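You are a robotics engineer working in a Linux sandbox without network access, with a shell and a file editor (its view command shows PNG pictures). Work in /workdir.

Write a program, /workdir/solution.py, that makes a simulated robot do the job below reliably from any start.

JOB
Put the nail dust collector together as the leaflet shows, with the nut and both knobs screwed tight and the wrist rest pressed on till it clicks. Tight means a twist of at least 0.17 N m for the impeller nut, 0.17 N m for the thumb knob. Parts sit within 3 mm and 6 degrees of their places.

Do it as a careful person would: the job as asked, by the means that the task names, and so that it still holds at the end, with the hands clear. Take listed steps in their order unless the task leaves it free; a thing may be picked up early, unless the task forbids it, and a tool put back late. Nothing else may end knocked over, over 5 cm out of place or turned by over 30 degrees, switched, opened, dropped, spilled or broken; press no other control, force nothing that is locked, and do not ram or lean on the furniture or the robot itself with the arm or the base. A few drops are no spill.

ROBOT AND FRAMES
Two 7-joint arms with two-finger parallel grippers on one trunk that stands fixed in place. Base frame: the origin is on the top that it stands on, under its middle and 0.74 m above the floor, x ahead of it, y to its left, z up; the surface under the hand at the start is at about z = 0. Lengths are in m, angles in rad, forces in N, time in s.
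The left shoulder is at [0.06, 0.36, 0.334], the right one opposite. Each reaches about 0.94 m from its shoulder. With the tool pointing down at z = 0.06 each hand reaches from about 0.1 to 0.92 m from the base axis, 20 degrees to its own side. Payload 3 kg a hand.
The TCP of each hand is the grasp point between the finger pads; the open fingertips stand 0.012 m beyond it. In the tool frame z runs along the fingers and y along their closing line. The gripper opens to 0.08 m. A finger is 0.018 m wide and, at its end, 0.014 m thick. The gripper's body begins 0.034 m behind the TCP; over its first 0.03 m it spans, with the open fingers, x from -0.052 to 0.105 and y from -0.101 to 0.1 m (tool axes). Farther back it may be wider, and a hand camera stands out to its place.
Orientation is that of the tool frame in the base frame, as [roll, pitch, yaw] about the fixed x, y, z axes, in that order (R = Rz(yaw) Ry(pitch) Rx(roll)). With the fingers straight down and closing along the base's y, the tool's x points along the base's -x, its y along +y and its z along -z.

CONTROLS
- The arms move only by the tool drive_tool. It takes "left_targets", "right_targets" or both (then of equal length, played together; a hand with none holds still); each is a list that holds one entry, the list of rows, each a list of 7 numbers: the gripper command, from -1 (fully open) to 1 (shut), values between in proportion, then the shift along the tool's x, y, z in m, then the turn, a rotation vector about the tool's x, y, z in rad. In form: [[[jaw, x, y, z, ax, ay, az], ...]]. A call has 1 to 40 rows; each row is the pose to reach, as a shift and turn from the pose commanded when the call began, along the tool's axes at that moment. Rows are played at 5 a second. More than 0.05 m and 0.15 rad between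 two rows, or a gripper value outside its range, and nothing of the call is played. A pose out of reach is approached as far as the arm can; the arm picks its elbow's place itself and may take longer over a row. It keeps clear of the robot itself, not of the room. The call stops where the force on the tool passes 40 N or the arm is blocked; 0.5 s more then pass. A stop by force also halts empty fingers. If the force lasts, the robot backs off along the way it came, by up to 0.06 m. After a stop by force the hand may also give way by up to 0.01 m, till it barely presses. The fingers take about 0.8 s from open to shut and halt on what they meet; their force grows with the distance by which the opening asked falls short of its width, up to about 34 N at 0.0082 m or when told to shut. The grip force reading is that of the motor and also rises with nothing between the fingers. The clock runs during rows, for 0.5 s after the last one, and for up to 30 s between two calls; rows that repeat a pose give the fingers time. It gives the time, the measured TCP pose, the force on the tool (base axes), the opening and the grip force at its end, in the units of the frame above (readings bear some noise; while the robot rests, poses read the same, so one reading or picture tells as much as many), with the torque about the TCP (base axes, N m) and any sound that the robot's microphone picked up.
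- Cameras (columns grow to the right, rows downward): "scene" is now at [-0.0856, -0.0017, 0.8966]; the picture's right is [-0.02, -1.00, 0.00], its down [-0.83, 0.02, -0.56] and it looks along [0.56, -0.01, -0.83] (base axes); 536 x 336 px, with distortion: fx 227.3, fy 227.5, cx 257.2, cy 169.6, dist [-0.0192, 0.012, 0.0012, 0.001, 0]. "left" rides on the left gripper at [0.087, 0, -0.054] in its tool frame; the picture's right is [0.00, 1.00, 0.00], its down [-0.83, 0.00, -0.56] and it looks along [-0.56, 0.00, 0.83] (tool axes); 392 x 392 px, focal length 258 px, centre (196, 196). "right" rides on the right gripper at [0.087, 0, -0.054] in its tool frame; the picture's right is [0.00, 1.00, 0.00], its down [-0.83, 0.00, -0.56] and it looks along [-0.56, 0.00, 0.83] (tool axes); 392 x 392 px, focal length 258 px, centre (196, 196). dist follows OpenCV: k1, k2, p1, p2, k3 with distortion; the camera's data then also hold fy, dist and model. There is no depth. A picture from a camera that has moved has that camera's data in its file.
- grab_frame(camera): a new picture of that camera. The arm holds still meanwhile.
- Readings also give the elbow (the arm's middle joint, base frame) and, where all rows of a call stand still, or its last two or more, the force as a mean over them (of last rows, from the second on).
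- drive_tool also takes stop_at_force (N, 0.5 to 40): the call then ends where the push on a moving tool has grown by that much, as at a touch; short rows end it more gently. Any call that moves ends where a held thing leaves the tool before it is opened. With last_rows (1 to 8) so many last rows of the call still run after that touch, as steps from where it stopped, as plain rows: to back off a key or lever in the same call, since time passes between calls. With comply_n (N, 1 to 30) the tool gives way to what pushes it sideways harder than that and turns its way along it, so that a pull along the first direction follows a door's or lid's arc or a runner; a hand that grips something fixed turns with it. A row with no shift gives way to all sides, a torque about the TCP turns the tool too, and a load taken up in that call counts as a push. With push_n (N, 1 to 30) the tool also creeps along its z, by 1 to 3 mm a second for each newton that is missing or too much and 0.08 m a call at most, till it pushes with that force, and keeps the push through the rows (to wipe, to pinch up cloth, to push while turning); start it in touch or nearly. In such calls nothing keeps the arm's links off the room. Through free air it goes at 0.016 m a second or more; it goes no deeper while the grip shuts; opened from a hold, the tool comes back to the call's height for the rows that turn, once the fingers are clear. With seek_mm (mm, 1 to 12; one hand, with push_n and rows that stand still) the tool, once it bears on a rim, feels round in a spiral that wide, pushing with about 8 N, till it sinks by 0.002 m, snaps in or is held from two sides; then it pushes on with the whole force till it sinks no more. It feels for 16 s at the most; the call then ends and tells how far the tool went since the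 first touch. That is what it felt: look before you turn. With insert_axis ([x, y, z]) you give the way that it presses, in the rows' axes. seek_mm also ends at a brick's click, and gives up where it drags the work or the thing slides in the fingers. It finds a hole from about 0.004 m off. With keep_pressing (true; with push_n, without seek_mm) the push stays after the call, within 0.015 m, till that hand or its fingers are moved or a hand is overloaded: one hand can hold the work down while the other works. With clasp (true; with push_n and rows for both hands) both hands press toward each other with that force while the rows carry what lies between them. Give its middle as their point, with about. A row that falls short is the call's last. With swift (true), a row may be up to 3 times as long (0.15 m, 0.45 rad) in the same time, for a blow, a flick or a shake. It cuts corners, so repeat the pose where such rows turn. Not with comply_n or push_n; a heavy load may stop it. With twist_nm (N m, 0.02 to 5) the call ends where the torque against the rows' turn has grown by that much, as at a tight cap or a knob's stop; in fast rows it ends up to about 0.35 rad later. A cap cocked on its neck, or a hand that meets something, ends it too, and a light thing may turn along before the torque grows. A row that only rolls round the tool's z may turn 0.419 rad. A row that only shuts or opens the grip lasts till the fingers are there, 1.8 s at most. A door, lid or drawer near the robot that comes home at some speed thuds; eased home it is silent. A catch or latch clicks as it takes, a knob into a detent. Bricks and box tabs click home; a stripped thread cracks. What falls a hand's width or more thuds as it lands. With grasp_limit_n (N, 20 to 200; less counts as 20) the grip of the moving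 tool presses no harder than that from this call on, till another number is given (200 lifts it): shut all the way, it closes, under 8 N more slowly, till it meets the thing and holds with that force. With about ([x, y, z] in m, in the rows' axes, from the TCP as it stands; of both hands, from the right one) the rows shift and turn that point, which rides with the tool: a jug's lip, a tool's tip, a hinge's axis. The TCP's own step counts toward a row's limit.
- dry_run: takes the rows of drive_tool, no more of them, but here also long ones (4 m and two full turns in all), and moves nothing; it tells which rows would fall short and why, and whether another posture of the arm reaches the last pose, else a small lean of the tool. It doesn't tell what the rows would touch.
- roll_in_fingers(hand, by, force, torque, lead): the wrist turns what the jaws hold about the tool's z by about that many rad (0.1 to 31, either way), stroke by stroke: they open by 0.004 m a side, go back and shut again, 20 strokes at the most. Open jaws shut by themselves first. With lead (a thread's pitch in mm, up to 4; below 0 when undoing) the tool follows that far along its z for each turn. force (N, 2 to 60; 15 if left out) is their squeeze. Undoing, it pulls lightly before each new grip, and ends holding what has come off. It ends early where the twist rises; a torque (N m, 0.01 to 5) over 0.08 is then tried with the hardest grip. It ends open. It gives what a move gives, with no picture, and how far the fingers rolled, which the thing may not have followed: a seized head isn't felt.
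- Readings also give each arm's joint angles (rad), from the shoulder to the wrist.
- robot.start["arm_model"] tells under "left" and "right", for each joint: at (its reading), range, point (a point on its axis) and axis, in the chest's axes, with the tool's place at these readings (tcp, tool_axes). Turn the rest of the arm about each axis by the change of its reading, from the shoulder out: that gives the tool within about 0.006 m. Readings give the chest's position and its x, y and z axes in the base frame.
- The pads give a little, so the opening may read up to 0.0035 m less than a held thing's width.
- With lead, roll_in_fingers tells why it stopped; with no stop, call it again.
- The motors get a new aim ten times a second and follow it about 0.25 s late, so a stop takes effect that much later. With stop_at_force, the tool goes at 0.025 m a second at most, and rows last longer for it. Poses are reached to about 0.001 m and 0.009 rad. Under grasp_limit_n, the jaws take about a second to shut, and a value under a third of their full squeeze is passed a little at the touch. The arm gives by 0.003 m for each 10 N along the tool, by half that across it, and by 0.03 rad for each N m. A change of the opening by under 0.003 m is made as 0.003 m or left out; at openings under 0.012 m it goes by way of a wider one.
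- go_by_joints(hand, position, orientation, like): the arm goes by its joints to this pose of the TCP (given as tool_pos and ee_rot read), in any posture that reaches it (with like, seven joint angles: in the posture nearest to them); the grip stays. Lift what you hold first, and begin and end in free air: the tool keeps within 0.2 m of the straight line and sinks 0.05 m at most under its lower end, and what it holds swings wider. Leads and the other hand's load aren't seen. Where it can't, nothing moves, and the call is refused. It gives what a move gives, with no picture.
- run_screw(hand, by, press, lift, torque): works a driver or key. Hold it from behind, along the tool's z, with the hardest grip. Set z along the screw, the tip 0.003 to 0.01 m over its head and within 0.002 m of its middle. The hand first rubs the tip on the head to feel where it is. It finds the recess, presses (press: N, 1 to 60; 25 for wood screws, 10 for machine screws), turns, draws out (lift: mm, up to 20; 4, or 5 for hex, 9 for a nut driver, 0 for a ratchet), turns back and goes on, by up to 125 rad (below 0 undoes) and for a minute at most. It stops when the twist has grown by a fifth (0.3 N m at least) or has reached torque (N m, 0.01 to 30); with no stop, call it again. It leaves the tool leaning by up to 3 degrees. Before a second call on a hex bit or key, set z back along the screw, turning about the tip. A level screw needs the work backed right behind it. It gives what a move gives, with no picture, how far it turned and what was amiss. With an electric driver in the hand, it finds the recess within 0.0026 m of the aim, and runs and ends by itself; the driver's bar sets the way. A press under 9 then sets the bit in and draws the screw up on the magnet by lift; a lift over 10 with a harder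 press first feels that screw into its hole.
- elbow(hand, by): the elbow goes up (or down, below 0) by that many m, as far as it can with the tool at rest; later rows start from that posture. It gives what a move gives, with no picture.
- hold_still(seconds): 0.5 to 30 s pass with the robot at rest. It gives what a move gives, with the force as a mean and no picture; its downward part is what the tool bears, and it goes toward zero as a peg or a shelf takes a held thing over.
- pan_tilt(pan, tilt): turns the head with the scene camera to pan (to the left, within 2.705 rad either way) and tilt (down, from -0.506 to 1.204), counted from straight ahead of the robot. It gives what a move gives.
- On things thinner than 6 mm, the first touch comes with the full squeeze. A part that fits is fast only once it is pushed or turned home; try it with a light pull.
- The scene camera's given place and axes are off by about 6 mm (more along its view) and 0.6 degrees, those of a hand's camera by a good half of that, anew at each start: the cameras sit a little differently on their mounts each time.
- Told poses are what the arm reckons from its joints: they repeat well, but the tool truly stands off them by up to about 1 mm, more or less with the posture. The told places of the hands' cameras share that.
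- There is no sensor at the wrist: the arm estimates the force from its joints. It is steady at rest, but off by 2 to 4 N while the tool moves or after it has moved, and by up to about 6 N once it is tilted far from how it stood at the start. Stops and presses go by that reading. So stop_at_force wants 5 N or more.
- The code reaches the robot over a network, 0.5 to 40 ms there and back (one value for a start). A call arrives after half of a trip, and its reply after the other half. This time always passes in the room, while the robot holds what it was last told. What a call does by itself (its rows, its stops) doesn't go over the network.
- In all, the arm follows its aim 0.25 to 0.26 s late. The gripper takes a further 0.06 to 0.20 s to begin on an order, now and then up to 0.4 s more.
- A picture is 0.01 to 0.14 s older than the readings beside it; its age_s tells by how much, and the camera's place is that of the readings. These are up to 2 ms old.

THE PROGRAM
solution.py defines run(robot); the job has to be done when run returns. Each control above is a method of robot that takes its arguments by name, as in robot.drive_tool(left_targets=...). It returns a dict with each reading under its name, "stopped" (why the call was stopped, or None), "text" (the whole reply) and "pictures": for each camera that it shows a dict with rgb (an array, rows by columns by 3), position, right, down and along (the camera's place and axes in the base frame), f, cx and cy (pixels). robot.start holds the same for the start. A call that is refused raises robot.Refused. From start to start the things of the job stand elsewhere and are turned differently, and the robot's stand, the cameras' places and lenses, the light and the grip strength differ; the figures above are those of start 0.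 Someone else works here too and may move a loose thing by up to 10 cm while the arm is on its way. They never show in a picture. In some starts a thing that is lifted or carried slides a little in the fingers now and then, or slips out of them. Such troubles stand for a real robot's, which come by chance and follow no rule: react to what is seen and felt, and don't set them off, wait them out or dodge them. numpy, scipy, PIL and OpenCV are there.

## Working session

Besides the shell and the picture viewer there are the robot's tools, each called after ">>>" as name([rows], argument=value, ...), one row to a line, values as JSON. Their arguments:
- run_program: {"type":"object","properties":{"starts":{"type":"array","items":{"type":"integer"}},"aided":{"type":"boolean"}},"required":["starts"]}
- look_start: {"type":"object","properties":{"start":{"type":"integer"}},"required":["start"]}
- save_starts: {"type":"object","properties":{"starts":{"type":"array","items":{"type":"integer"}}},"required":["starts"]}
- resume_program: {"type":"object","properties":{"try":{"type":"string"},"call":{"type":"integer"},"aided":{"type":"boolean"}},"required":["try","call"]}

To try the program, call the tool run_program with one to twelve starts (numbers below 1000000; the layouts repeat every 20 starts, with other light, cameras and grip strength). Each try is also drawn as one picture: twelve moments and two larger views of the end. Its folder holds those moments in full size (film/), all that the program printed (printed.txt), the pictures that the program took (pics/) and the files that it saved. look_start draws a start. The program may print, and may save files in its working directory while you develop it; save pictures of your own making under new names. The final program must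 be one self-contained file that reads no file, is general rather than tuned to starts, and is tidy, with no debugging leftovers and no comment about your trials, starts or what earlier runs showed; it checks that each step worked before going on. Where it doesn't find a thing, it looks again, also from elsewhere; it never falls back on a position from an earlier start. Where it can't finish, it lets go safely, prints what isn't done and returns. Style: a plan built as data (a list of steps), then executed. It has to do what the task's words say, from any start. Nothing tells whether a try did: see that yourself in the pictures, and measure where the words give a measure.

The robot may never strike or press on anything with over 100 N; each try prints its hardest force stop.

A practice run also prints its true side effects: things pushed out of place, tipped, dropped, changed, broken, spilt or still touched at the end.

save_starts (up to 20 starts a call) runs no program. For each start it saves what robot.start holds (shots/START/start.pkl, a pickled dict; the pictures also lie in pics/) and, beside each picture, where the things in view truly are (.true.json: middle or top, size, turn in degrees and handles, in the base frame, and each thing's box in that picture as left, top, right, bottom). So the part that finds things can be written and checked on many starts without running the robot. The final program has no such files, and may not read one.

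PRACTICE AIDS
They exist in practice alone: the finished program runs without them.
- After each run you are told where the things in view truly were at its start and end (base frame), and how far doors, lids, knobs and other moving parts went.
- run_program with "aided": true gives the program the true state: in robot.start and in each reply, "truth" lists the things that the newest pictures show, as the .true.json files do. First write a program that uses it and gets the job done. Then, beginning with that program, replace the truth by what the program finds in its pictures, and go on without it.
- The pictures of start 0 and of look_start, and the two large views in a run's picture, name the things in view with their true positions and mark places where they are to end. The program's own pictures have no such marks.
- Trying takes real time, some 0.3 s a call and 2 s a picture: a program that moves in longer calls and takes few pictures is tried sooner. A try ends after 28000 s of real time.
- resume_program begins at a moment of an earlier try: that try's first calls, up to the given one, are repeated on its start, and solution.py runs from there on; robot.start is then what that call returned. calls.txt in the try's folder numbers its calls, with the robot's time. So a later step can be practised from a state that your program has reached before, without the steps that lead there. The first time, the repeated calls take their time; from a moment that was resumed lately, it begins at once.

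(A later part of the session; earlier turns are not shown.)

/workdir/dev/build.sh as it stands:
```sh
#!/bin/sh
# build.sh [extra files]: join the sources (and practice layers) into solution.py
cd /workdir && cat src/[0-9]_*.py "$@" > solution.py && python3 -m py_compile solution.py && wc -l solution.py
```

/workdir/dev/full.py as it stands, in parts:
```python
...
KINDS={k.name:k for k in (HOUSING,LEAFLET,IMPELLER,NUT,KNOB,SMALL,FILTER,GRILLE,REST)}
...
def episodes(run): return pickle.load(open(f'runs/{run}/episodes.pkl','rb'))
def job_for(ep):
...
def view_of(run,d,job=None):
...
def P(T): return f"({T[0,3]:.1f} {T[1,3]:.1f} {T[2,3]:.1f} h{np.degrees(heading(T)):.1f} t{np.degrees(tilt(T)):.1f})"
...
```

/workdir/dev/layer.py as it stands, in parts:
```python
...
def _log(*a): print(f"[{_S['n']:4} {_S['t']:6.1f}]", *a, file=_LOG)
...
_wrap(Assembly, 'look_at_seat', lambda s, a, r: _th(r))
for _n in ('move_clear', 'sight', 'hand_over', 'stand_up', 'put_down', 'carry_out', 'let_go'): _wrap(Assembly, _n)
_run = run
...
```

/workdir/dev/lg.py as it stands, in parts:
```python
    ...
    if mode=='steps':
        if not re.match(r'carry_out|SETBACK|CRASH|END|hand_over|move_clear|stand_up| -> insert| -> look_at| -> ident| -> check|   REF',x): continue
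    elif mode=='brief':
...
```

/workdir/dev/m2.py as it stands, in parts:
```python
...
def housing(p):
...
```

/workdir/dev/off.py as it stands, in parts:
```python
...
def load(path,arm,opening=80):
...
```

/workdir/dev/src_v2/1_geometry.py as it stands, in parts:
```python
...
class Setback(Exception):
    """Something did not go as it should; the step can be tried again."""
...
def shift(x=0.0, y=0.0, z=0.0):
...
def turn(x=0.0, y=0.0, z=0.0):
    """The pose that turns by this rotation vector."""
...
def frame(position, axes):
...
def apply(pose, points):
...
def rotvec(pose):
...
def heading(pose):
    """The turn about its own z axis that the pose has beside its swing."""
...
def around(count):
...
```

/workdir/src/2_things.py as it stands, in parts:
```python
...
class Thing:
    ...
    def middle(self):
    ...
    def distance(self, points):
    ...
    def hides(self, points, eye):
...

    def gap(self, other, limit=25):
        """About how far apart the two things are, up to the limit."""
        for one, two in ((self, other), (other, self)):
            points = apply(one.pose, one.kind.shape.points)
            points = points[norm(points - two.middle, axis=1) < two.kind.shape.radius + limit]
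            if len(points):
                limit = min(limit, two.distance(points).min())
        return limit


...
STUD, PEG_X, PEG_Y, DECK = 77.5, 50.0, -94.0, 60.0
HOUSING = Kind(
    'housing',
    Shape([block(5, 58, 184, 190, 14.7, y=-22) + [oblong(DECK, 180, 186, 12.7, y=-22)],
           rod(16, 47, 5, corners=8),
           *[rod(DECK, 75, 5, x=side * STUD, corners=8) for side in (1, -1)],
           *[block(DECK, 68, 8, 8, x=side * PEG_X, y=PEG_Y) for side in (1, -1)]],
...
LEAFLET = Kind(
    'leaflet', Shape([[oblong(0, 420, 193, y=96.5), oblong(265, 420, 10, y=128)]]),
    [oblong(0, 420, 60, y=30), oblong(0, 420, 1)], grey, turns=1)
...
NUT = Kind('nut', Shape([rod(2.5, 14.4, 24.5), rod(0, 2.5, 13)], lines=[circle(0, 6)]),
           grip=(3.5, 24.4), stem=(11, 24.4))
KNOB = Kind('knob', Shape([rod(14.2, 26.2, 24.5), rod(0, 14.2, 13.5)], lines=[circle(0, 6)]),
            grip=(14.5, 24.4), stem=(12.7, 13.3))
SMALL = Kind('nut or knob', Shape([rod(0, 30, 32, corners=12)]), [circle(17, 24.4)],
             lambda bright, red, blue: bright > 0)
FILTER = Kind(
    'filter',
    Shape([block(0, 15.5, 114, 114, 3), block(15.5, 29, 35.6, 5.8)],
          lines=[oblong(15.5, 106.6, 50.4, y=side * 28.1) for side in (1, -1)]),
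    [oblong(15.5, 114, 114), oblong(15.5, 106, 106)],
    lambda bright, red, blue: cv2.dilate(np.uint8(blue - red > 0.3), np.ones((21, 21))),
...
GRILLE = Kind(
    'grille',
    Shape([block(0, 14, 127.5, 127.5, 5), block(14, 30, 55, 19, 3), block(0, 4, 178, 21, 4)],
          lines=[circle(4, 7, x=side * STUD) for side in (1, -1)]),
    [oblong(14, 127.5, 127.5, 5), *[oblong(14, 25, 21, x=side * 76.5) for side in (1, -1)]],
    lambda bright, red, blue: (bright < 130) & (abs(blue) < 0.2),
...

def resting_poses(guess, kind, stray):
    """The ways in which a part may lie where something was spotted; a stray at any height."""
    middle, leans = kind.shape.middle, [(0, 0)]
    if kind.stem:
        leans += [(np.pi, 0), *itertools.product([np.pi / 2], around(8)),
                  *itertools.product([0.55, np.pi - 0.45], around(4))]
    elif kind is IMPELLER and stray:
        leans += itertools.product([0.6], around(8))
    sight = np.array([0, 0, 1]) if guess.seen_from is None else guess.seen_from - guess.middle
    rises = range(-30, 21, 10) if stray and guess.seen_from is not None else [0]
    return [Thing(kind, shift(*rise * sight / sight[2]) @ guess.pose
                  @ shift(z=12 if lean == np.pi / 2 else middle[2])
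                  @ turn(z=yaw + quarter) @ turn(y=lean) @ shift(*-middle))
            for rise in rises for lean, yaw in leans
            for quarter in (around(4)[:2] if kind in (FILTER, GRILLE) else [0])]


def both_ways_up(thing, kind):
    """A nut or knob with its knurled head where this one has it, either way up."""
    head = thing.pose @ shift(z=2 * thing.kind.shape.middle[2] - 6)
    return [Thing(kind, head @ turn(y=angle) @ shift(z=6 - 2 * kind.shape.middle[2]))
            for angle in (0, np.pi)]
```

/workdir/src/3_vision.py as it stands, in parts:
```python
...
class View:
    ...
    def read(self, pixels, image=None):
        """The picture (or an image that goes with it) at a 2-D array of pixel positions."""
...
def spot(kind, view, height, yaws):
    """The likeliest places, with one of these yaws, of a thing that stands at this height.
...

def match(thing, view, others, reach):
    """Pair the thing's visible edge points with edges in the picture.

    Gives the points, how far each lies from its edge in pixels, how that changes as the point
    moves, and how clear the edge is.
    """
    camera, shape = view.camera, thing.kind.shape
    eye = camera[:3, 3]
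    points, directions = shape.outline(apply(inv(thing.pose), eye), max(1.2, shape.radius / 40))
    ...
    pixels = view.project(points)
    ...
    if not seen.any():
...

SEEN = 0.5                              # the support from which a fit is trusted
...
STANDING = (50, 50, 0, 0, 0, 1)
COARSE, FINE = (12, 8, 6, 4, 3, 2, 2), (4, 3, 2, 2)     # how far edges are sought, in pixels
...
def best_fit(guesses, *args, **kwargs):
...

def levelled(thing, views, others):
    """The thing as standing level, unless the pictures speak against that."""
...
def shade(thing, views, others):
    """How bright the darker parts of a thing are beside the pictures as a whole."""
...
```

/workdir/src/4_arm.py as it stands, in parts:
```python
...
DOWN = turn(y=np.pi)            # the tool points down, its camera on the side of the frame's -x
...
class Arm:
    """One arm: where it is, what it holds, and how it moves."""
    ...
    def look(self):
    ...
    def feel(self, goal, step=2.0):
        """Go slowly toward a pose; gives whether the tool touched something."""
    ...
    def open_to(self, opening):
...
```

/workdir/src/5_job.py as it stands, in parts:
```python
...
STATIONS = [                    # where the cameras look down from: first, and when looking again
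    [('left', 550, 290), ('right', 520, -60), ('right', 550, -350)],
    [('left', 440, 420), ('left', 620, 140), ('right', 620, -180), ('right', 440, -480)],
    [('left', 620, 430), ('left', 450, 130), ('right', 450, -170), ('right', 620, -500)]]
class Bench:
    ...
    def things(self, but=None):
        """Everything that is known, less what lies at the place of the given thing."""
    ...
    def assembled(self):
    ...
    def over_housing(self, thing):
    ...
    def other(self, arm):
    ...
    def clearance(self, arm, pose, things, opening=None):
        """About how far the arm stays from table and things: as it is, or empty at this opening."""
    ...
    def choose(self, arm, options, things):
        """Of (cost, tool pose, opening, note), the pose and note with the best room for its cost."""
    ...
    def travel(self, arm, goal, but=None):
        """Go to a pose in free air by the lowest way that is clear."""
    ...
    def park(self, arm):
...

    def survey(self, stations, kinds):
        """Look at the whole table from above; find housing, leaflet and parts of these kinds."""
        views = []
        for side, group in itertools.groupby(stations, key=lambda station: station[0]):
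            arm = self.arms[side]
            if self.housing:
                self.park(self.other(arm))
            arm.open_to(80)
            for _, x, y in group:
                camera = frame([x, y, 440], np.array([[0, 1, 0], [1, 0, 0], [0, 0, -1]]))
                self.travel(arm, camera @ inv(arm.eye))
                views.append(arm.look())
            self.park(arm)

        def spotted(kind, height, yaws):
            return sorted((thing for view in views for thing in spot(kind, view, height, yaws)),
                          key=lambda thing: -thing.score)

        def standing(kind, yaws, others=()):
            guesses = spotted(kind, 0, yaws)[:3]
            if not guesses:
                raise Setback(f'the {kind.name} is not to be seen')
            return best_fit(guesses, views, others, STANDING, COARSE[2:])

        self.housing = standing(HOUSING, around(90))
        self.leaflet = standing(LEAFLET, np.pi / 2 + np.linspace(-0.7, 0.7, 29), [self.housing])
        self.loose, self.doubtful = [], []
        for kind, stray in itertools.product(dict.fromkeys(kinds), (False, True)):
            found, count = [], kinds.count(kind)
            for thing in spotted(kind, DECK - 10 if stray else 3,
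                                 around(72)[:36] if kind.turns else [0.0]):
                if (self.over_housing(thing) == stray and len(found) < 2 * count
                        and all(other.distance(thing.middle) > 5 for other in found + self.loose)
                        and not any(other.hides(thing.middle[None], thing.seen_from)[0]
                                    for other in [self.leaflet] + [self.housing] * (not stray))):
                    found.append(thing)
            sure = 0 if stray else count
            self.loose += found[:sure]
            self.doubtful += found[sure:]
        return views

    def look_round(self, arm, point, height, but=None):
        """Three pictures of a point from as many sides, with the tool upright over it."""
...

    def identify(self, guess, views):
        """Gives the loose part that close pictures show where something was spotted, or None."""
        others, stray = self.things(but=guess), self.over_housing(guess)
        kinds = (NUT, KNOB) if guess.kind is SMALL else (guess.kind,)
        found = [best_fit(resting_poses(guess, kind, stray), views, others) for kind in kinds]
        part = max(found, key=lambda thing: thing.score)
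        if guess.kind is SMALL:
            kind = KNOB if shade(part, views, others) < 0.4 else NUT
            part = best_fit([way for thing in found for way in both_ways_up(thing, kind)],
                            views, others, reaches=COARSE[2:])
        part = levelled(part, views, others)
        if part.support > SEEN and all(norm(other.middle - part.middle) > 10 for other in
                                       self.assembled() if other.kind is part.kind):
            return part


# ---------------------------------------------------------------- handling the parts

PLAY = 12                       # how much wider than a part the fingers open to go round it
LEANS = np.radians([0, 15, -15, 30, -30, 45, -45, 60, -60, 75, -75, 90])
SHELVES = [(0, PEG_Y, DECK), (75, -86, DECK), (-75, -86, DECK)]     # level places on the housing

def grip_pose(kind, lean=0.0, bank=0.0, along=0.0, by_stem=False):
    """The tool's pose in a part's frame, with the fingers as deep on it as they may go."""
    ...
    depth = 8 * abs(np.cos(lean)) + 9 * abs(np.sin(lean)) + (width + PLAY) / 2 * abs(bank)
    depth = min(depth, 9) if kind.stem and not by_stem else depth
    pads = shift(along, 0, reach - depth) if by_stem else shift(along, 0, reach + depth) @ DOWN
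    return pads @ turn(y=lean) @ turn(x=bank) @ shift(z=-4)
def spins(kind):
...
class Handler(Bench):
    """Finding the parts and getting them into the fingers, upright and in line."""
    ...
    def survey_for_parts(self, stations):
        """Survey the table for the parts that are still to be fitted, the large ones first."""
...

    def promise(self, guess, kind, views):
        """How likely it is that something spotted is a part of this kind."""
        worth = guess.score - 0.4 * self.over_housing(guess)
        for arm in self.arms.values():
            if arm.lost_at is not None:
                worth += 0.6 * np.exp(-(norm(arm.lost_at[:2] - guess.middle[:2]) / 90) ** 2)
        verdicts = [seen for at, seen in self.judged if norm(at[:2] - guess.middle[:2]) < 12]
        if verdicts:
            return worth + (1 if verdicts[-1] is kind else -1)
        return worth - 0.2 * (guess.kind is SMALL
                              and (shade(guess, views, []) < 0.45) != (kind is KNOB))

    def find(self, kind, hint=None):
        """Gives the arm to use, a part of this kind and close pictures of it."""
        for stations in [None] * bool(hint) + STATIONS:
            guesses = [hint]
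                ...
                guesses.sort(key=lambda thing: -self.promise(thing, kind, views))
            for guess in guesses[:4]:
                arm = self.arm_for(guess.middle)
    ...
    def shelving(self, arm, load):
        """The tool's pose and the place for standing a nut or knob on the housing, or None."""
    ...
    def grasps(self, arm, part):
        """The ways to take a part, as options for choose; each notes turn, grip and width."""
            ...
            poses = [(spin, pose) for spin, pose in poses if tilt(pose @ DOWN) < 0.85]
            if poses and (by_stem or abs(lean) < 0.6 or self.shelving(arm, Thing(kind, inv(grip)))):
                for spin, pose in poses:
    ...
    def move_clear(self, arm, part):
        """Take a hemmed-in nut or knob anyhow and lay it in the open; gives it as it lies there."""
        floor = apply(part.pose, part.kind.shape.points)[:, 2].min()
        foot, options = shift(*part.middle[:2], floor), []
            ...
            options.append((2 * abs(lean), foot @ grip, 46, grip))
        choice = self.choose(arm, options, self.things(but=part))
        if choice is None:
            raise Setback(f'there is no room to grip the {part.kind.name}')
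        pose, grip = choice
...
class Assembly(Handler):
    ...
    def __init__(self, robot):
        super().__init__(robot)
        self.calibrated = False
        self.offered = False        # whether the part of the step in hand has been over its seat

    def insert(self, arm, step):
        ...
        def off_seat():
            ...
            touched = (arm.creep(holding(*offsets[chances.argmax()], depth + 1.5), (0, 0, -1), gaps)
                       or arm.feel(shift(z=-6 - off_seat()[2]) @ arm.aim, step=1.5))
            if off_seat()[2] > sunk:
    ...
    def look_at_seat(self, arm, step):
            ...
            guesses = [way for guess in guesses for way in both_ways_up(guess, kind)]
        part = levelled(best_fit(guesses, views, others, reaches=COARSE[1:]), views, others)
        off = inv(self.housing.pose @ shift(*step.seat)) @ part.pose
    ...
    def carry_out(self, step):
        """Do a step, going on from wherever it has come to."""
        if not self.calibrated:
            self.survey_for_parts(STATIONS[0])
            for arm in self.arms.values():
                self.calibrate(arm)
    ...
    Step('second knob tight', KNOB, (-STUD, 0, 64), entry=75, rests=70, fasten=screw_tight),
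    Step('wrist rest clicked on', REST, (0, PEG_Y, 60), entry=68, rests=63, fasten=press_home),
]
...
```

View /tmp/a.png

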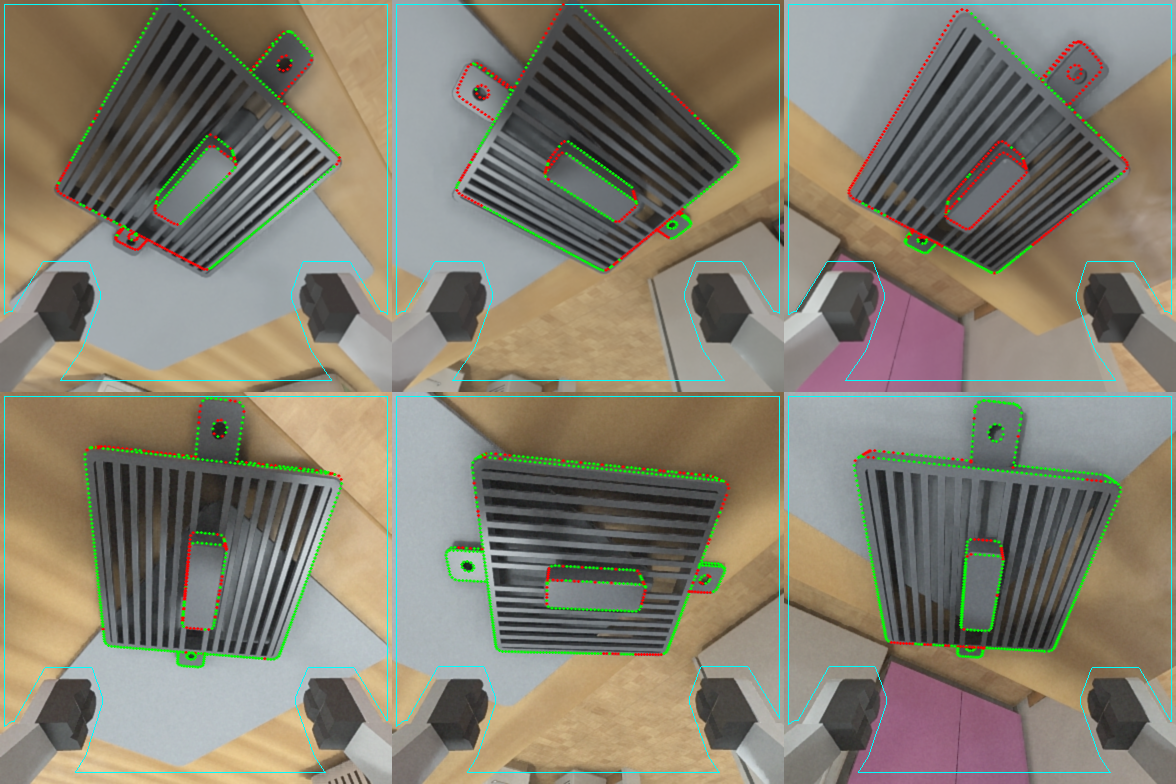

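```bash
cd /workdir && cat > dev/ed.py <<'E'
def sub(path, old, new, count=1):
    s=open(path).read(); assert s.count(old)>=1,(path,old); open(path,'w').write(s.replace(old,new,count))
def between(path, a, b, new):
    s=open(path).read(); i=s.index(a); j=s.index(b,i); open(path,'w').write(s[:i]+new+s[j:])
G='src/1_geometry.py'; T='src/2_things.py'; V='src/3_vision.py'; A='src/4_arm.py'; J='src/5_job.py'; L='dev/layer.py'
E
python3 - <<'E'
exec(open('dev/ed.py').read())
sub(V,'''def levelled(thing''','''def polished(thing, views, others):
    """Fit again from a little off, for as long as that finds something better."""
    nudges = [shift(z=rise) @ turn(0.07 * np.cos(way), 0.07 * np.sin(way))
              for way, rise in zip(around(12), itertools.cycle((0, 3, -3)))]
    while True:
        guesses = [Thing(thing.kind, thing.pose @ nudge) for nudge in nudges]
        better = best_fit(guesses, views, others, reaches=COARSE[2:])
        if better.score < thing.score + 10:
            return thing
        thing = better


def levelled(thing''')
between(J,"    def survey(self","    def look_round(",'''    def survey(self, stations, kinds):
        """Look at the whole table from above; find housing, leaflet and parts of these kinds."""
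        views = []
        for side, group in itertools.groupby(stations, key=lambda station: station[0]):
            arm = self.arms[side]
            if self.housing:
                self.park(self.other(arm))
            arm.open_to(80)
            for _, x, y in group:
                camera = frame([x, y, 440], np.array([[0, 1, 0], [1, 0, 0], [0, 0, -1]]))
                self.travel(arm, camera @ inv(arm.eye))
                views.append(arm.look())
            self.park(arm)
        self.housing = self.standing(HOUSING, views, around(90), self.housing)
        self.leaflet = self.standing(LEAFLET, views, np.linspace(0.85, 2.3, 30), self.leaflet)
        self.spot_parts(views, kinds)
        return views

    def standing(self, kind, views, yaws, known):
        """The housing or the leaflet as the pictures show it, or else as it was last seen."""
        guesses = spot_all(kind, views, 0, yaws)[:3] + [known] * bool(known)
        others = [thing for thing in self.things() if thing.kind is not kind]
        found = best_fit(guesses, views, others, STANDING, COARSE[2:]) if guesses else None
        if found and found.support > 0.9 * SEEN:
            return found
        if known is None:
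            raise Setback(f'the {kind.name} is not to be seen')
        return known

    def spot_parts(self, views, kinds):
        """Note where parts of these kinds seem to lie, on the table or astray on the housing."""
        self.loose, self.doubtful = [], []
        for kind, stray in itertools.product(dict.fromkeys(kinds), (False, True)):
            found, count = [], kinds.count(kind)
            screens = [self.leaflet] if stray else [self.leaflet, self.housing]
            yaws = around(72)[:36] if kind.turns else [0.0]
            for thing in spot_all(kind, views, DECK - 10 if stray else 3, yaws):
                if (self.over_housing(thing) == stray and len(found) < 2 * count
                        and not any(other.covers(thing) for other in found + self.loose)
                        and not any(screen.hides(thing.middle[None], thing.seen_from)[0]
                                    for screen in screens)):
                    found.append(thing)
            sure = 0 if stray else count
            self.loose += found[:sure]
            self.doubtful += found[sure:]

''')
sub(V,'''def match(thing, view''','''def spot_all(kind, views, height, yaws):
    """What is spotted in any of the pictures, the likeliest first."""
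    return sorted((thing for view in views for thing in spot(kind, view, height, yaws)),
                  key=lambda thing: -thing.score)


def match(thing, view''')
sub(T,'''    def gap(self, other''','''    def covers(self, other):
        """Whether the other thing's middle lies within this one's outline, seen from above."""
        return bool(self.distance([*other.middle[:2], self.pose[2, 3] + 2]) < 6)

    def gap(self, other''')
sub(J,"        part = levelled(part, views, others)\n        if part.support","        part = levelled(polished(part, views, others), views, others)\n        if part.support")
sub(J,"part = levelled(best_fit(guesses, views, others, reaches=COARSE[1:]), views, others)","part = best_fit(guesses, views, others, reaches=COARSE[1:])\n        part = levelled(polished(part, views, others), views, others)")
sub(J,"    depth = min(depth, 9) if kind.stem and not by_stem else depth\n","")
sub(J,"abs(lean) < 0.6 or self.shelving","abs(lean) < 0.3 or self.shelving")
between(J,"        floor = apply(part.pose, part.kind.shape.points)","        choice = self.choose(arm, options, self.things(but=part))\n        if choice is None:\n            raise Setback(f'there is no room to grip",'''        heights = apply(part.pose, part.kind.shape.points)[:, 2]
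        foot, options = shift(*part.middle[:2], heights.min()), []
        for spin, lean, tips in itertools.product(spins(part.kind), LEANS[:7],
                                                  np.arange(3, np.ptp(heights) - 7, 4)):
            pads = shift(z=tips + 8 * np.cos(lean) + 9 * abs(np.sin(lean)))
            grip = spin @ pads @ DOWN @ turn(y=lean) @ shift(z=-4)
            options.append((2 * abs(lean) + tips / 4, foot @ grip, 46, grip))
''')
sub(J,"arm.feel(shift(z=-6 - off_seat()[2])","arm.feel(shift(z=-9 - off_seat()[2])")
sub(J,"entry=68, rests=63,","entry=68, rests=62.5,")
E
cat > dev/d10.py <<'E'
exec(open('dev/full.py').read())
for s in map(int,sys.argv[1:]):
    run=f'020_start{s}'; eps=episodes(run); n=0
    for ep in eps:
        if ep['name']=='survey' and len(ep['things'])>1:
            kinds=[KINDS[k['kind']] for k in ep['args'][1]]
            if SMALL not in kinds or len(ep['fitted']) not in(1,4): continue
            n+=1
            if n>3: continue
            job=job_for(ep); V=[view_of(run,d) for d in ep['views']]
            h=job.standing(HOUSING,V,around(90),job.housing); l=job.standing(LEAFLET,V,np.linspace(.85,2.3,30),job.leaflet)
            job.spot_parts(V,kinds)
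            TT={tuple(t['centre']):t['name'] for v in V for t in v.truth if 'knob' in t['name'] or 'nut' in t['name']}
            out=[]
            for g in job.loose+job.doubtful:
                if g.kind is SMALL:
                    nm=[n_[-4:] for c,n_ in TT.items() if norm(1000*np.array(c[:2])-g.middle[:2])<15]
                    if nm or g.score>.45: out.append(f"{nm[0].strip() if nm else 'H' if job.over_housing(g) else '-'} {g.score:.2f}/{shade(g,V,[]):.2f}")
            print(s,len(ep['fitted']),f'h{h.support:.2f} l{l.support:.2f}',' | '.join(out))
E
python3 dev/d10.py 2 5 6 7 > /tmp/o1 & python3 dev/d10.py 8 9 12 17 > /tmp/o2; wait; cat /tmp/o1 /tmp/o2; grep -ah "best.*\] \(housing\|leaflet\)" runs/0{19,20}_*/log.txt | sed 's/.*\] \(housing\|leaflet\).*\] sup\([0-9.]*\).*/\1 \2/' | sort | awk '{c[$1]++; if(c[$1]<=4)print}'
```

```text
2 1 h0.79 l0.78 knob 0.72/0.45 | nut 0.54/0.67 | knob 0.48/0.44 | H 0.91/0.85 | H 0.57/0.33 | H 0.51/0.52 | H 0.50/0.49
2 4 h0.81 l0.77 knob 0.69/0.44 | knob 0.47/0.47 | H 0.61/0.55 | H 0.58/0.62 | H 0.47/1.25 | H 0.47/1.29
5 1 h0.71 l0.80 knob 0.90/0.34 | knob 0.86/0.37 | nut 0.81/0.74 | H 0.92/0.59 | H 0.92/0.57 | H 0.57/0.49 | H 0.53/0.47
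5 4 h0.74 l0.79 knob 0.90/0.35 | knob 0.86/0.43 | H 0.66/0.49 | H 0.53/0.63 | H 0.49/0.83 | H 0.46/0.48
6 1 h0.80 l0.77 knob 0.81/0.61 | knob 0.76/0.58 | nut 0.58/0.80 | H 0.94/0.38 | H 0.87/0.39 | H 0.51/0.36 | H 0.47/0.49 | H 0.47/0.33 | H 0.45/0.43
6 4 h0.82 l0.78 knob 0.80/0.62 | knob 0.45/0.48 | H 0.64/0.46 | H 0.62/0.82 | H 0.50/0.57 | H 0.49/0.47
7 1 h0.70 l0.71 knob 0.91/0.33 | knob 0.80/0.44 | nut 0.52/0.53 | - 0.46/1.08 | H 0.90/0.51 | H 0.89/0.45 | H 0.57/0.40 | H 0.50/0.44 | H 0.49/0.47
7 1 h0.65 l0.62 knob 0.88/0.31 | knob 0.81/0.39 | nut 0.57/0.53 | - 0.48/0.49 | H 0.92/0.47 | H 0.91/0.53 | H 0.58/0.41 | H 0.46/0.44 | H 0.46/0.50
7 1 h0.70 l0.70 knob 0.90/0.34 | knob 0.81/0.43 | nut 0.53/0.60 | - 0.46/1.07 | - 0.46/0.51 | H 0.91/0.51 | H 0.90/0.45 | H 0.54/0.42 | H 0.50/0.44
8 1 h0.84 l0.80 knob 0.84/0.41 | knob 0.74/0.48 | nut 0.52/0.66 | H 0.93/0.40 | H 0.93/0.31 | H 0.53/0.31 | H 0.46/0.44 | H 0.46/0.24
8 1 h0.81 l0.60 knob 0.78/0.24 | knob 0.73/0.49 | nut 0.61/0.65 | H 0.94/0.23 | H 0.90/0.15 | H 0.56/0.27 | H 0.49/0.21 | H 0.47/0.17 | H 0.45/0.39
8 1 h0.85 l0.84 knob 0.81/0.41 | knob 0.73/0.50 | nut 0.50/0.79 | H 0.86/0.36 | H 0.52/0.31 | H 0.47/0.24
9 1 h0.69 l0.86 knob 0.87/0.33 | nut 0.86/1.00 | knob 0.81/0.43 | H 0.94/0.79 | H 0.61/0.66 | H 0.55/0.32 | H 0.48/0.68
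9 1 h0.69 l0.84 knob 0.81/0.34 | knob 0.80/0.39 | nut 0.73/1.04 | H 0.92/0.92 | H 0.55/0.65 | H 0.50/0.64 | H 0.47/0.31
9 4 h0.70 l0.83 knob 0.85/0.35 | knob 0.84/0.45 | H 0.68/0.58 | H 0.58/0.82 | H 0.49/0.51 | H 0.49/0.51
12 1 h0.81 l0.83 knob 0.82/0.54 | nut 0.74/0.77 | knob 0.59/0.36 | H 0.93/0.67 | H 0.64/0.37 | H 0.52/0.48 | H 0.49/0.66 | H 0.48/0.44
12 4 h0.80 l0.82 knob 0.75/0.47 | knob 0.59/0.37 | H 0.69/0.57 | H 0.61/0.60 | H 0.48/1.11 | H 0.48/0.46
17 1 h0.74 l0.72 knob 0.81/0.37 | knob 0.79/0.54 | nut 0.60/0.84 | H 0.93/0.62 | H 0.89/0.44 | H 0.52/0.55 | H 0.51/0.68 | H 0.47/1.01 | H 0.46/0.42
17 1 h0.72 l0.69 knob 0.81/0.34 | knob 0.77/0.34 | nut 0.59/0.85 | H 0.95/0.55 | H 0.91/0.42 | H 0.50/0.68 | H 0.48/0.54 | H 0.45/0.43
17 4 h0.71 l0.70 knob 0.83/0.36 | knob 0.73/0.42 | H 0.67/0.56 | H 0.53/0.50 | H 0.51/0.69 | H 0.49/1.10
housing 0.49
housing 0.53
housing 0.54
housing 0.54
leaflet 0.29
leaflet 0.51
leaflet 0.56
leaflet 0.56
```

```bash
cd /workdir && for r in 019_start0 020_start6 020_start9; do grep -a -B4 "SETBACK.*slipped" runs/$r/log.txt | sed 's/ f\[.*w\([0-9.]*\) q5.*e[0-9]* / w\1 /; s/ f\[.*w\([0-9.]*\) q5.*/ w\1/' | cut -c1-230; done; python3 dev/lg.py 020_start6 0 9999 steps | grep -A3 slipped | cut -c1-150
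```

```text
[ 202  498.2]  -> pick load (-0.3 0.0 29.9 h0.0 t0.0)
[ 202  498.2] insert left filter in its pocket
[ 203  499.5]    drive l n3  (454.2 323.2 125.6 h-49.7 t0.1) w5.0 
[ 204  500.9]    drive l n12  (476.0 172.3 125.7 h-31.8 t0.1) w0.0 measured one
[ 204  500.9] SETBACK the filter slipped out of the fingers
--
[ 250  594.6]    drive l n2 {'stop_at_force': 7} (467.2 232.3 39.2 h-37.8 t0.0) w18.0 
[ 251  595.5]    drive l n2 {'stop_at_force': 7} (466.9 232.4 35.3 h-37.8 t0.0) w18.0 
[ 252  596.9]    drive l n2  (467.0 232.4 35.3 h-37.8 t0.0) w5.0 
[ 253  598.1]    drive l n2  (466.9 232.5 64.9 h-37.7 t0.0) w0.0 measured one
[ 253  598.1] SETBACK the filter slipped out of the fingers
--
[ 568 1450.5]    drive r n2  (621.6 -417.8 60.7 h107.3 t0.9) w33.1 
[ 568 1450.5]  -> pick load (-0.0 0.0 24.3 h0.0 t0.2)
[ 568 1450.5] insert right wrist rest clicked on
[ 569 1451.7]    drive r n2  (621.9 -417.8 80.8 h107.3 t0.8) w0.0 measured one
[ 569 1451.7] SETBACK the wrist rest slipped out of the fingers
[  67  122.5]    drive r n2 {'stop_at_force': 7} (447.4 -461.9 32.6 h-60.2 t0.1) w39.9 
[  68  123.2]    drive r n1 {'stop_at_force': 7} (447.3 -461.9 28.9 h-59.7 t0.1) w39.9 
[  69  124.3]    drive r n2  (447.3 -461.8 28.9 h-59.7 t0.1) w26.9 
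[  70  125.3]    drive r n2  (447.5 -461.8 58.8 h-59.7 t0.1) w0.0 measured one
[  70  125.3] SETBACK the impeller slipped out of the fingers
--
[ 284  633.6]  -> pick load (-0.4 0.0 29.0 h0.0 t0.0)
[ 284  633.6] insert left filter in its pocket
[ 285  634.8]    drive l n3  (433.8 251.8 124.7 h-67.0 t0.1) w5.3 
[ 286  637.0]    drive l n12  (509.4 -52.5 124.4 h-82.7 t0.2) w0.0 measured one
[ 286  637.0] SETBACK the filter slipped out of the fingers
[ 590 1452.1]    drive r n2  (591.0 -234.4 60.1 h76.6 t0.4) w33.1 
[ 590 1452.1]  -> pick load (0.4 0.0 24.9 h0.0 t0.4)
[ 590 1452.1] insert right wrist rest clicked on
[ 591 1453.2]    drive r n3  (591.3 -234.8 125.0 h76.2 t0.4) w0.0 measured one
[ 591 1453.2] SETBACK the wrist rest slipped out of the fingers
70 125 SETBACK the impeller slipped out of the fingers
72 128 carry_out impeller on the shaft
94 173 -> identify impeller(447.3 -460.7 6.0 h0.0 t0.0) sup0.85 sc727.50
108 189 -> check_load 36 +0.0 (0.7 0.0 22.8 h0.0 t0.1) sup0.85 trueoff [ 0.4 -0.1 -0.1]
--
286 637 SETBACK the filter slipped out of the fingers
288 641 carry_out filter in its pocket
308 679 -> look_at_seat None
334 729 -> identify filter(490.1 13.1 0.2 h101.1 t0.0) sup0.85 sc981.03
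```

```bash
cd /workdir && python3 - <<'E'
exec(open('dev/ed.py').read())
between(J,"    def promise(","    def find(",'''    def promise(self, guess, kind, views):
        """How likely it is that something spotted is a part of this kind."""
        worth = min(guess.score, 0.65) - 0.35 * self.over_housing(guess)
        for arm in self.arms.values():
            if arm.lost_at is not None:
                worth += 0.6 * np.exp(-(norm(arm.lost_at[:2] - guess.middle[:2]) / 80) ** 2)
        verdicts = [seen for at, seen in self.judged if norm(at[:2] - guess.middle[:2]) < 12]
        if verdicts:
            return worth + (1 if verdicts[-1] is kind else -1)
        if kind.stem:
            lightness = np.clip(shade(guess, views, []) - 0.52, -0.2, 0.2)
            worth += 0.6 * (lightness if kind is NUT else -lightness)
        return worth

''')
sub(J,"for guess in guesses[:4]:","for guess in guesses[:5]:")
sub(J,"found.support > 0.9 * SEEN:\n            return found","found.support > 0.8 * SEEN:\n            return found")
sub(J,'''        if not self.calibrated:
            self.survey_for_parts(STATIONS[0])
''','''        if not self.calibrated:
            self.survey_for_parts(next(self.outlooks))
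''')
sub(J,"        self.calibrated = False\n","        self.calibrated = False\n        self.outlooks = itertools.cycle(STATIONS)\n")
between(T,"def resting_poses(","def both_ways_up",'''def resting_poses(guess, kind, askew):
    """The ways in which a part may lie where something was spotted, askew at any height."""
    middle, leans = kind.shape.middle, [(0, 0)]
    if kind.stem:
        leans += [(np.pi, 0), *itertools.product([np.pi / 2], around(8)),
                  *itertools.product([0.55, np.pi - 0.45], around(4))]
    elif askew:
        leans += itertools.product([0.25, 0.55], around(8))
    sight = np.array([0, 0, 1]) if guess.seen_from is None else guess.seen_from - guess.middle
    heights = range(2, 75, 10 if kind.stem else 18) if askew else [guess.pose[2, 3]]
    return [Thing(kind, shift(*(height - guess.pose[2, 3]) * sight / sight[2]) @ guess.pose
                  @ shift(z=12 if lean == np.pi / 2 else middle[2])
                  @ turn(z=way) @ turn(y=lean) @ turn(z=quarter - way) @ shift(*-middle))
            for height in heights for lean, way in leans
            for quarter in (around(4)[:2] if kind in (FILTER, GRILLE) else [0])]


''')
between(J,"    def identify(","# ---------------------------------------------------------------- handling",'''    def identify(self, guess, views):
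        """Gives the loose part that close pictures show where something was spotted, or None."""
        others = self.things(but=guess)
        kinds = (NUT, KNOB) if guess.kind is SMALL else (guess.kind,)
        for askew in (False, True):
            if not askew and self.over_housing(guess) and guess.seen_from is not None:
                continue
            found = [best_fit(resting_poses(guess, kind, askew), views, others) for kind in kinds]
            part = max(found, key=lambda thing: thing.score)
            if guess.kind is SMALL:
                kind = KNOB if shade(part, views, others) < 0.4 else NUT
                part = best_fit([way for thing in found for way in both_ways_up(thing, kind)],
                                views, others, reaches=COARSE[2:])
            part = levelled(polished(part, views, others), views, others)
            if part.support > SEEN and all(norm(other.middle - part.middle) > 10 for other in
                                           self.assembled() if other.kind is part.kind):
                return part
        return None


''')
E
cat > dev/inject.py <<'E'


# ================= practice-only: let parts go at random places on their way =================
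TRIES = 5
_I = dict(left=None, count={}, dice=None)
_lift, _drive = Handler.lift, Arm.drive
def _ilift(s, arm, part):
    if _I['dice'] is None: _I['dice'] = np.random.default_rng(int(abs(arm.robot.start['left_tool_pos'][0]) * 1e4 + abs(arm.robot.start['right_tool_pos'][1]) * 1e6))
    key = len(s.steps); _I['left'] = None
    if _I['count'].get(key, 0) < 1 and not s.over_housing(part):
        seat = apply(s.housing.pose, s.steps[0].seat)
        _I['left'] = (seat, _I['dice'].uniform(0, min(norm(seat[:2] - part.middle[:2]), 220)), key)
    _lift(s, arm, part)
def _idrive(arm, poses, **o):
    if arm.load and _I['left'] and not o:
        seat, dist, key = _I['left']
        near = [i for i, p in enumerate(poses) if norm(p[:2, 3] - seat[:2]) < dist + 15]
        if near:
            _I['left'] = None; _I['count'][key] = 1; k = near[0]; poses = poses[:k + 2]; _log('INJECT', arm.load.kind.name, dist)
            rows = [[1.0 if i < k - 1 else float(1 - (arm.opening + 14) / 40), *(c[:3, 3] / 1000).tolist(), *rotvec(c).tolist()] for i, c in enumerate(inv(arm.aim) @ np.array(poses[:k + 1] + poses[k:k + 1]))]
            arm.robot.drive_tool(**{arm.side + '_targets': [rows]}); arm.aim = poses[k]
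            return _drive(arm, [arm.aim] * 2)
    return _drive(arm, poses, **o)
Handler.lift, Arm.drive = _ilift, _idrive
E
sed -i 's/carry_out|SETBACK/carry_out|INJECT|SETBACK/' dev/lg.py
dev/build.sh dev/layer.py dev/inject.py; cat > dev/d8.py <<'E'
exec(open('dev/full.py').read())
for run,call in (('020_start5',371),('020_start5',117),('020_start12',None)):
    eps=episodes(run)
    ep=[e for e in eps if e['name']=='move_clear' and (call is None or e['call']==call)][0]
    job=job_for(ep); part=thing(ep['args'][1]); arm=job.arms['right']
    job.vacated=[thing(e['args'][1]).pose[:3,3] for e in eps if e['name']=='pick' and e['call']<ep['call']]
    t0=time.time(); r=job.choose(arm,job.grasps(arm,part),job.things(but=part)); print('grasp',r and P(r[0]@DOWN),time.time()-t0)
    c=job.choose
    def choose(a,o,t):
        t0=time.time(); r=c(a,o,t); print('choice',r and (P(r[0]@DOWN),job.clearance(a,r[0],t,46)),time.time()-t0); return r
    job.choose=choose
    try: job.move_clear(arm,part)
    except Exception as e: print(repr(e))
arm=job.arms['right']
for kind in (NUT,KNOB): print(kind.name,[(round(np.degrees(l)),bool(job.shelving(arm,Thing(kind,inv(grip_pose(kind,l)))))) for l in LEANS])
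for s in (5,):
    run=f'020_start{s}'
    for ep in episodes(run):
        if ep['name']=='identify' and ep['call']<400:
            t0=time.time(); job=job_for(ep); r=job.identify(thing(ep['args'][0]),[view_of(run,d) for d in ep['args'][1]]); print(r.kind.name,P(r.pose),round(r.support,2),round(time.time()-t0,1))
E
python3 dev/d8.py
```

```text
1490 solution.py
grasp None 0.15808510780334473
choice None 0.9960415363311768
Setback('there is no room to grip the knob')
grasp (422.3 -234.9 20.9 h-47.1 t12.8) 0.6033940315246582
choice ('(426.2 -235.7 19.2 h105.0 t0.0)', np.float64(7.722834748993307)) 0.1486530303955078
choice ('(445.7 -335.0 24.9 h105.0 t0.0)', np.float64(13.86856107036118)) 0.0029611587524414062
AttributeError("type object 'Dummy' has no attribute 'drive_tool'")
grasp None 0.37532711029052734
choice ('(566.5 -102.5 20.4 h135.0 t15.0)', np.float64(7.512445896663486)) 0.31276559829711914
choice ('(495.2 -228.3 26.8 h165.0 t15.0)', np.float64(13.88583209708706)) 0.008536338806152344
AttributeError("type object 'Dummy' has no attribute 'drive_tool'")
choice ('(524.4 3.3 75.5 h29.4 t0.0)', np.float64(3.5)) 0.05637669563293457
choice ('(523.5 3.8 77.4 h149.4 t15.0)', np.float64(3.500000000000014)) 0.057265281677246094
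choice ('(525.4 3.0 77.4 h164.4 t15.0)', np.float64(3.500000000000014)) 0.041188716888427734
choice ('(522.7 4.3 78.4 h149.4 t30.0)', np.float64(2.92339375865879)) 0.06255102157592773
choice ('(526.4 2.8 78.4 h164.4 t30.0)', np.float64(3.5)) 0.03694581985473633
choice ('(526.9 4.7 78.3 h29.4 t45.0)', np.float64(2.2279220613578445)) 0.05152177810668945
choice ('(526.9 1.9 78.3 h149.4 t45.0)', np.float64(2.2279220613578588)) 0.031131267547607422
choice ('(527.9 3.3 77.3 h-0.6 t60.0)', np.float64(3.500000000000007)) 0.04444718360900879
choice ('(527.4 1.5 77.3 h149.4 t60.0)', np.float64(2.6295104291250198)) 0.02526712417602539
choice None 0.03621172904968262
choice None 0.033130645751953125
choice ('(516.6 -75.4 75.3 h-75.6 t75.0)', np.float64(3.500000000000007)) 0.04501914978027344
choice None 0.01732492446899414
choice None 0.01868152618408203
choice None 0.017737150192260742
choice None 0.034563541412353516
choice None 0.03274226188659668
choice ('(517.6 -75.1 72.5 h-60.6 t90.0)', np.float64(1.7466571943351141)) 0.03882622718811035
nut [(0, True), (15, True), (-15, True), (30, True), (-30, True), (45, True), (-45, True), (60, True), (-60, True), (75, True), (-75, False), (90, True)]
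choice ('(524.4 3.3 86.5 h14.4 t0.0)', np.float64(6.567981168885154)) 0.023863792419433594
choice ('(523.4 3.6 88.4 h164.4 t15.0)', np.float64(8.297194849709115)) 0.02967047691345215
choice ('(525.4 3.0 88.4 h164.4 t15.0)', np.float64(7.413997062449951)) 0.03508806228637695
choice ('(522.5 3.8 89.4 h164.4 t30.0)', np.float64(8.297194849709115)) 0.026269912719726562
choice ('(526.2 2.3 89.4 h149.4 t30.0)', np.float64(7.709938710032645)) 0.020636558532714844
choice ('(526.9 4.7 89.3 h29.4 t45.0)', np.float64(7.157206732281395)) 0.054924726486206055
choice ('(526.9 1.9 89.3 h149.4 t45.0)', np.float64(7.217514421272213)) 0.017403602600097656
choice ('(527.9 3.3 88.3 h-0.6 t60.0)', np.float64(8.999999999999993)) 0.02965235710144043
choice ('(527.4 1.5 88.3 h149.4 t60.0)', np.float64(7.465221501186306)) 0.012092113494873047
choice ('(527.8 1.3 86.3 h-30.6 t75.0)', np.float64(5.308306013444451)) 0.043129682540893555
choice None 0.01704549789428711
choice None 0.01862049102783203
choice None 0.017447471618652344
choice None 0.033864736557006836
choice None 0.03225374221801758
choice ('(515.6 -75.6 83.5 h-90.6 t90.0)', np.float64(3.250000000000007)) 0.04396772384643555
knob [(0, True), (15, True), (-15, True), (30, True), (-30, True), (45, True), (-45, True), (60, True), (-60, True), (75, True), (-75, False), (90, True)]
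impeller (445.7 -335.0 5.9 h0.0 t0.0) 0.78 0.5
nut (429.7 -237.2 4.3 h-2.7 t29.9) 0.66 1.4
nut (450.8 -336.4 6.0 h-0.4 t0.0) 0.57 1.0
filter (470.2 269.2 6.1 h89.8 t0.0) 0.83 0.8
grille (642.8 357.3 4.5 h9.1 t3.3) 0.78 0.9
knob (619.5 -204.8 -0.3 h-2.2 t0.0) 0.76 1.0
knob (510.3 -185.1 27.2 h-83.6 t179.7) 0.74 1.5
knob (510.4 -185.3 27.1 h-38.9 t179.4) 0.75 1.5
```

```bash
cd /workdir && python3 - <<'E'
exec(open('dev/ed.py').read())
between(J,"        foot, options = shift(*part.middle[:2], heights.min()), []","        choice = self.choose(arm, options, self.things(but=part))\n        if choice is None:\n            raise Setback(f'there is no room to grip",'''        foot = shift(*part.middle[:2], heights.min()) @ turn(z=heading(self.housing.pose))
        options = []
        for spin, lean, aside, tips in itertools.product(
                spins(part.kind), LEANS[:7], (0, 4, -4), np.arange(3, np.ptp(heights) - 7, 4)):
            pads = shift(aside, 0, tips + 8 * np.cos(lean) + 9 * abs(np.sin(lean)))
            grip = spin @ pads @ DOWN @ turn(y=lean) @ shift(z=-4)
            options.append((2 * abs(lean) + (abs(aside) + tips) / 4, foot @ grip, 46, grip))
''')
E
python3 dev/d8.py | head -12; dev/build.sh dev/layer.py dev/inject.py
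```

```text
grasp None 0.16362404823303223
choice ('(510.0 -191.8 18.7 h-93.0 t45.0)', np.float64(4.877805824716001)) 2.7909882068634033
choice ('(444.0 -336.4 23.8 h180.0 t45.0)', np.float64(9.978062458109113)) 0.003313779830932617
AttributeError("type object 'Dummy' has no attribute 'drive_tool'")
grasp (422.3 -234.9 20.9 h-47.1 t12.8) 0.5944175720214844
choice ('(426.5 -236.8 21.1 h102.1 t15.0)', np.float64(8.15165750495045)) 0.22993683815002441
choice ('(444.8 -335.5 26.8 h30.0 t15.0)', np.float64(13.868561070361181)) 0.005143404006958008
AttributeError("type object 'Dummy' has no attribute 'drive_tool'")
grasp None 0.3869302272796631
choice ('(566.5 -102.5 20.4 h134.4 t15.0)', np.float64(7.512445896663486)) 0.5272080898284912
choice ('(495.2 -228.3 26.8 h165.0 t15.0)', np.float64(13.88583209708706)) 0.014325141906738281
AttributeError("type object 'Dummy' has no attribute 'drive_tool'")
1491 solution.py
```

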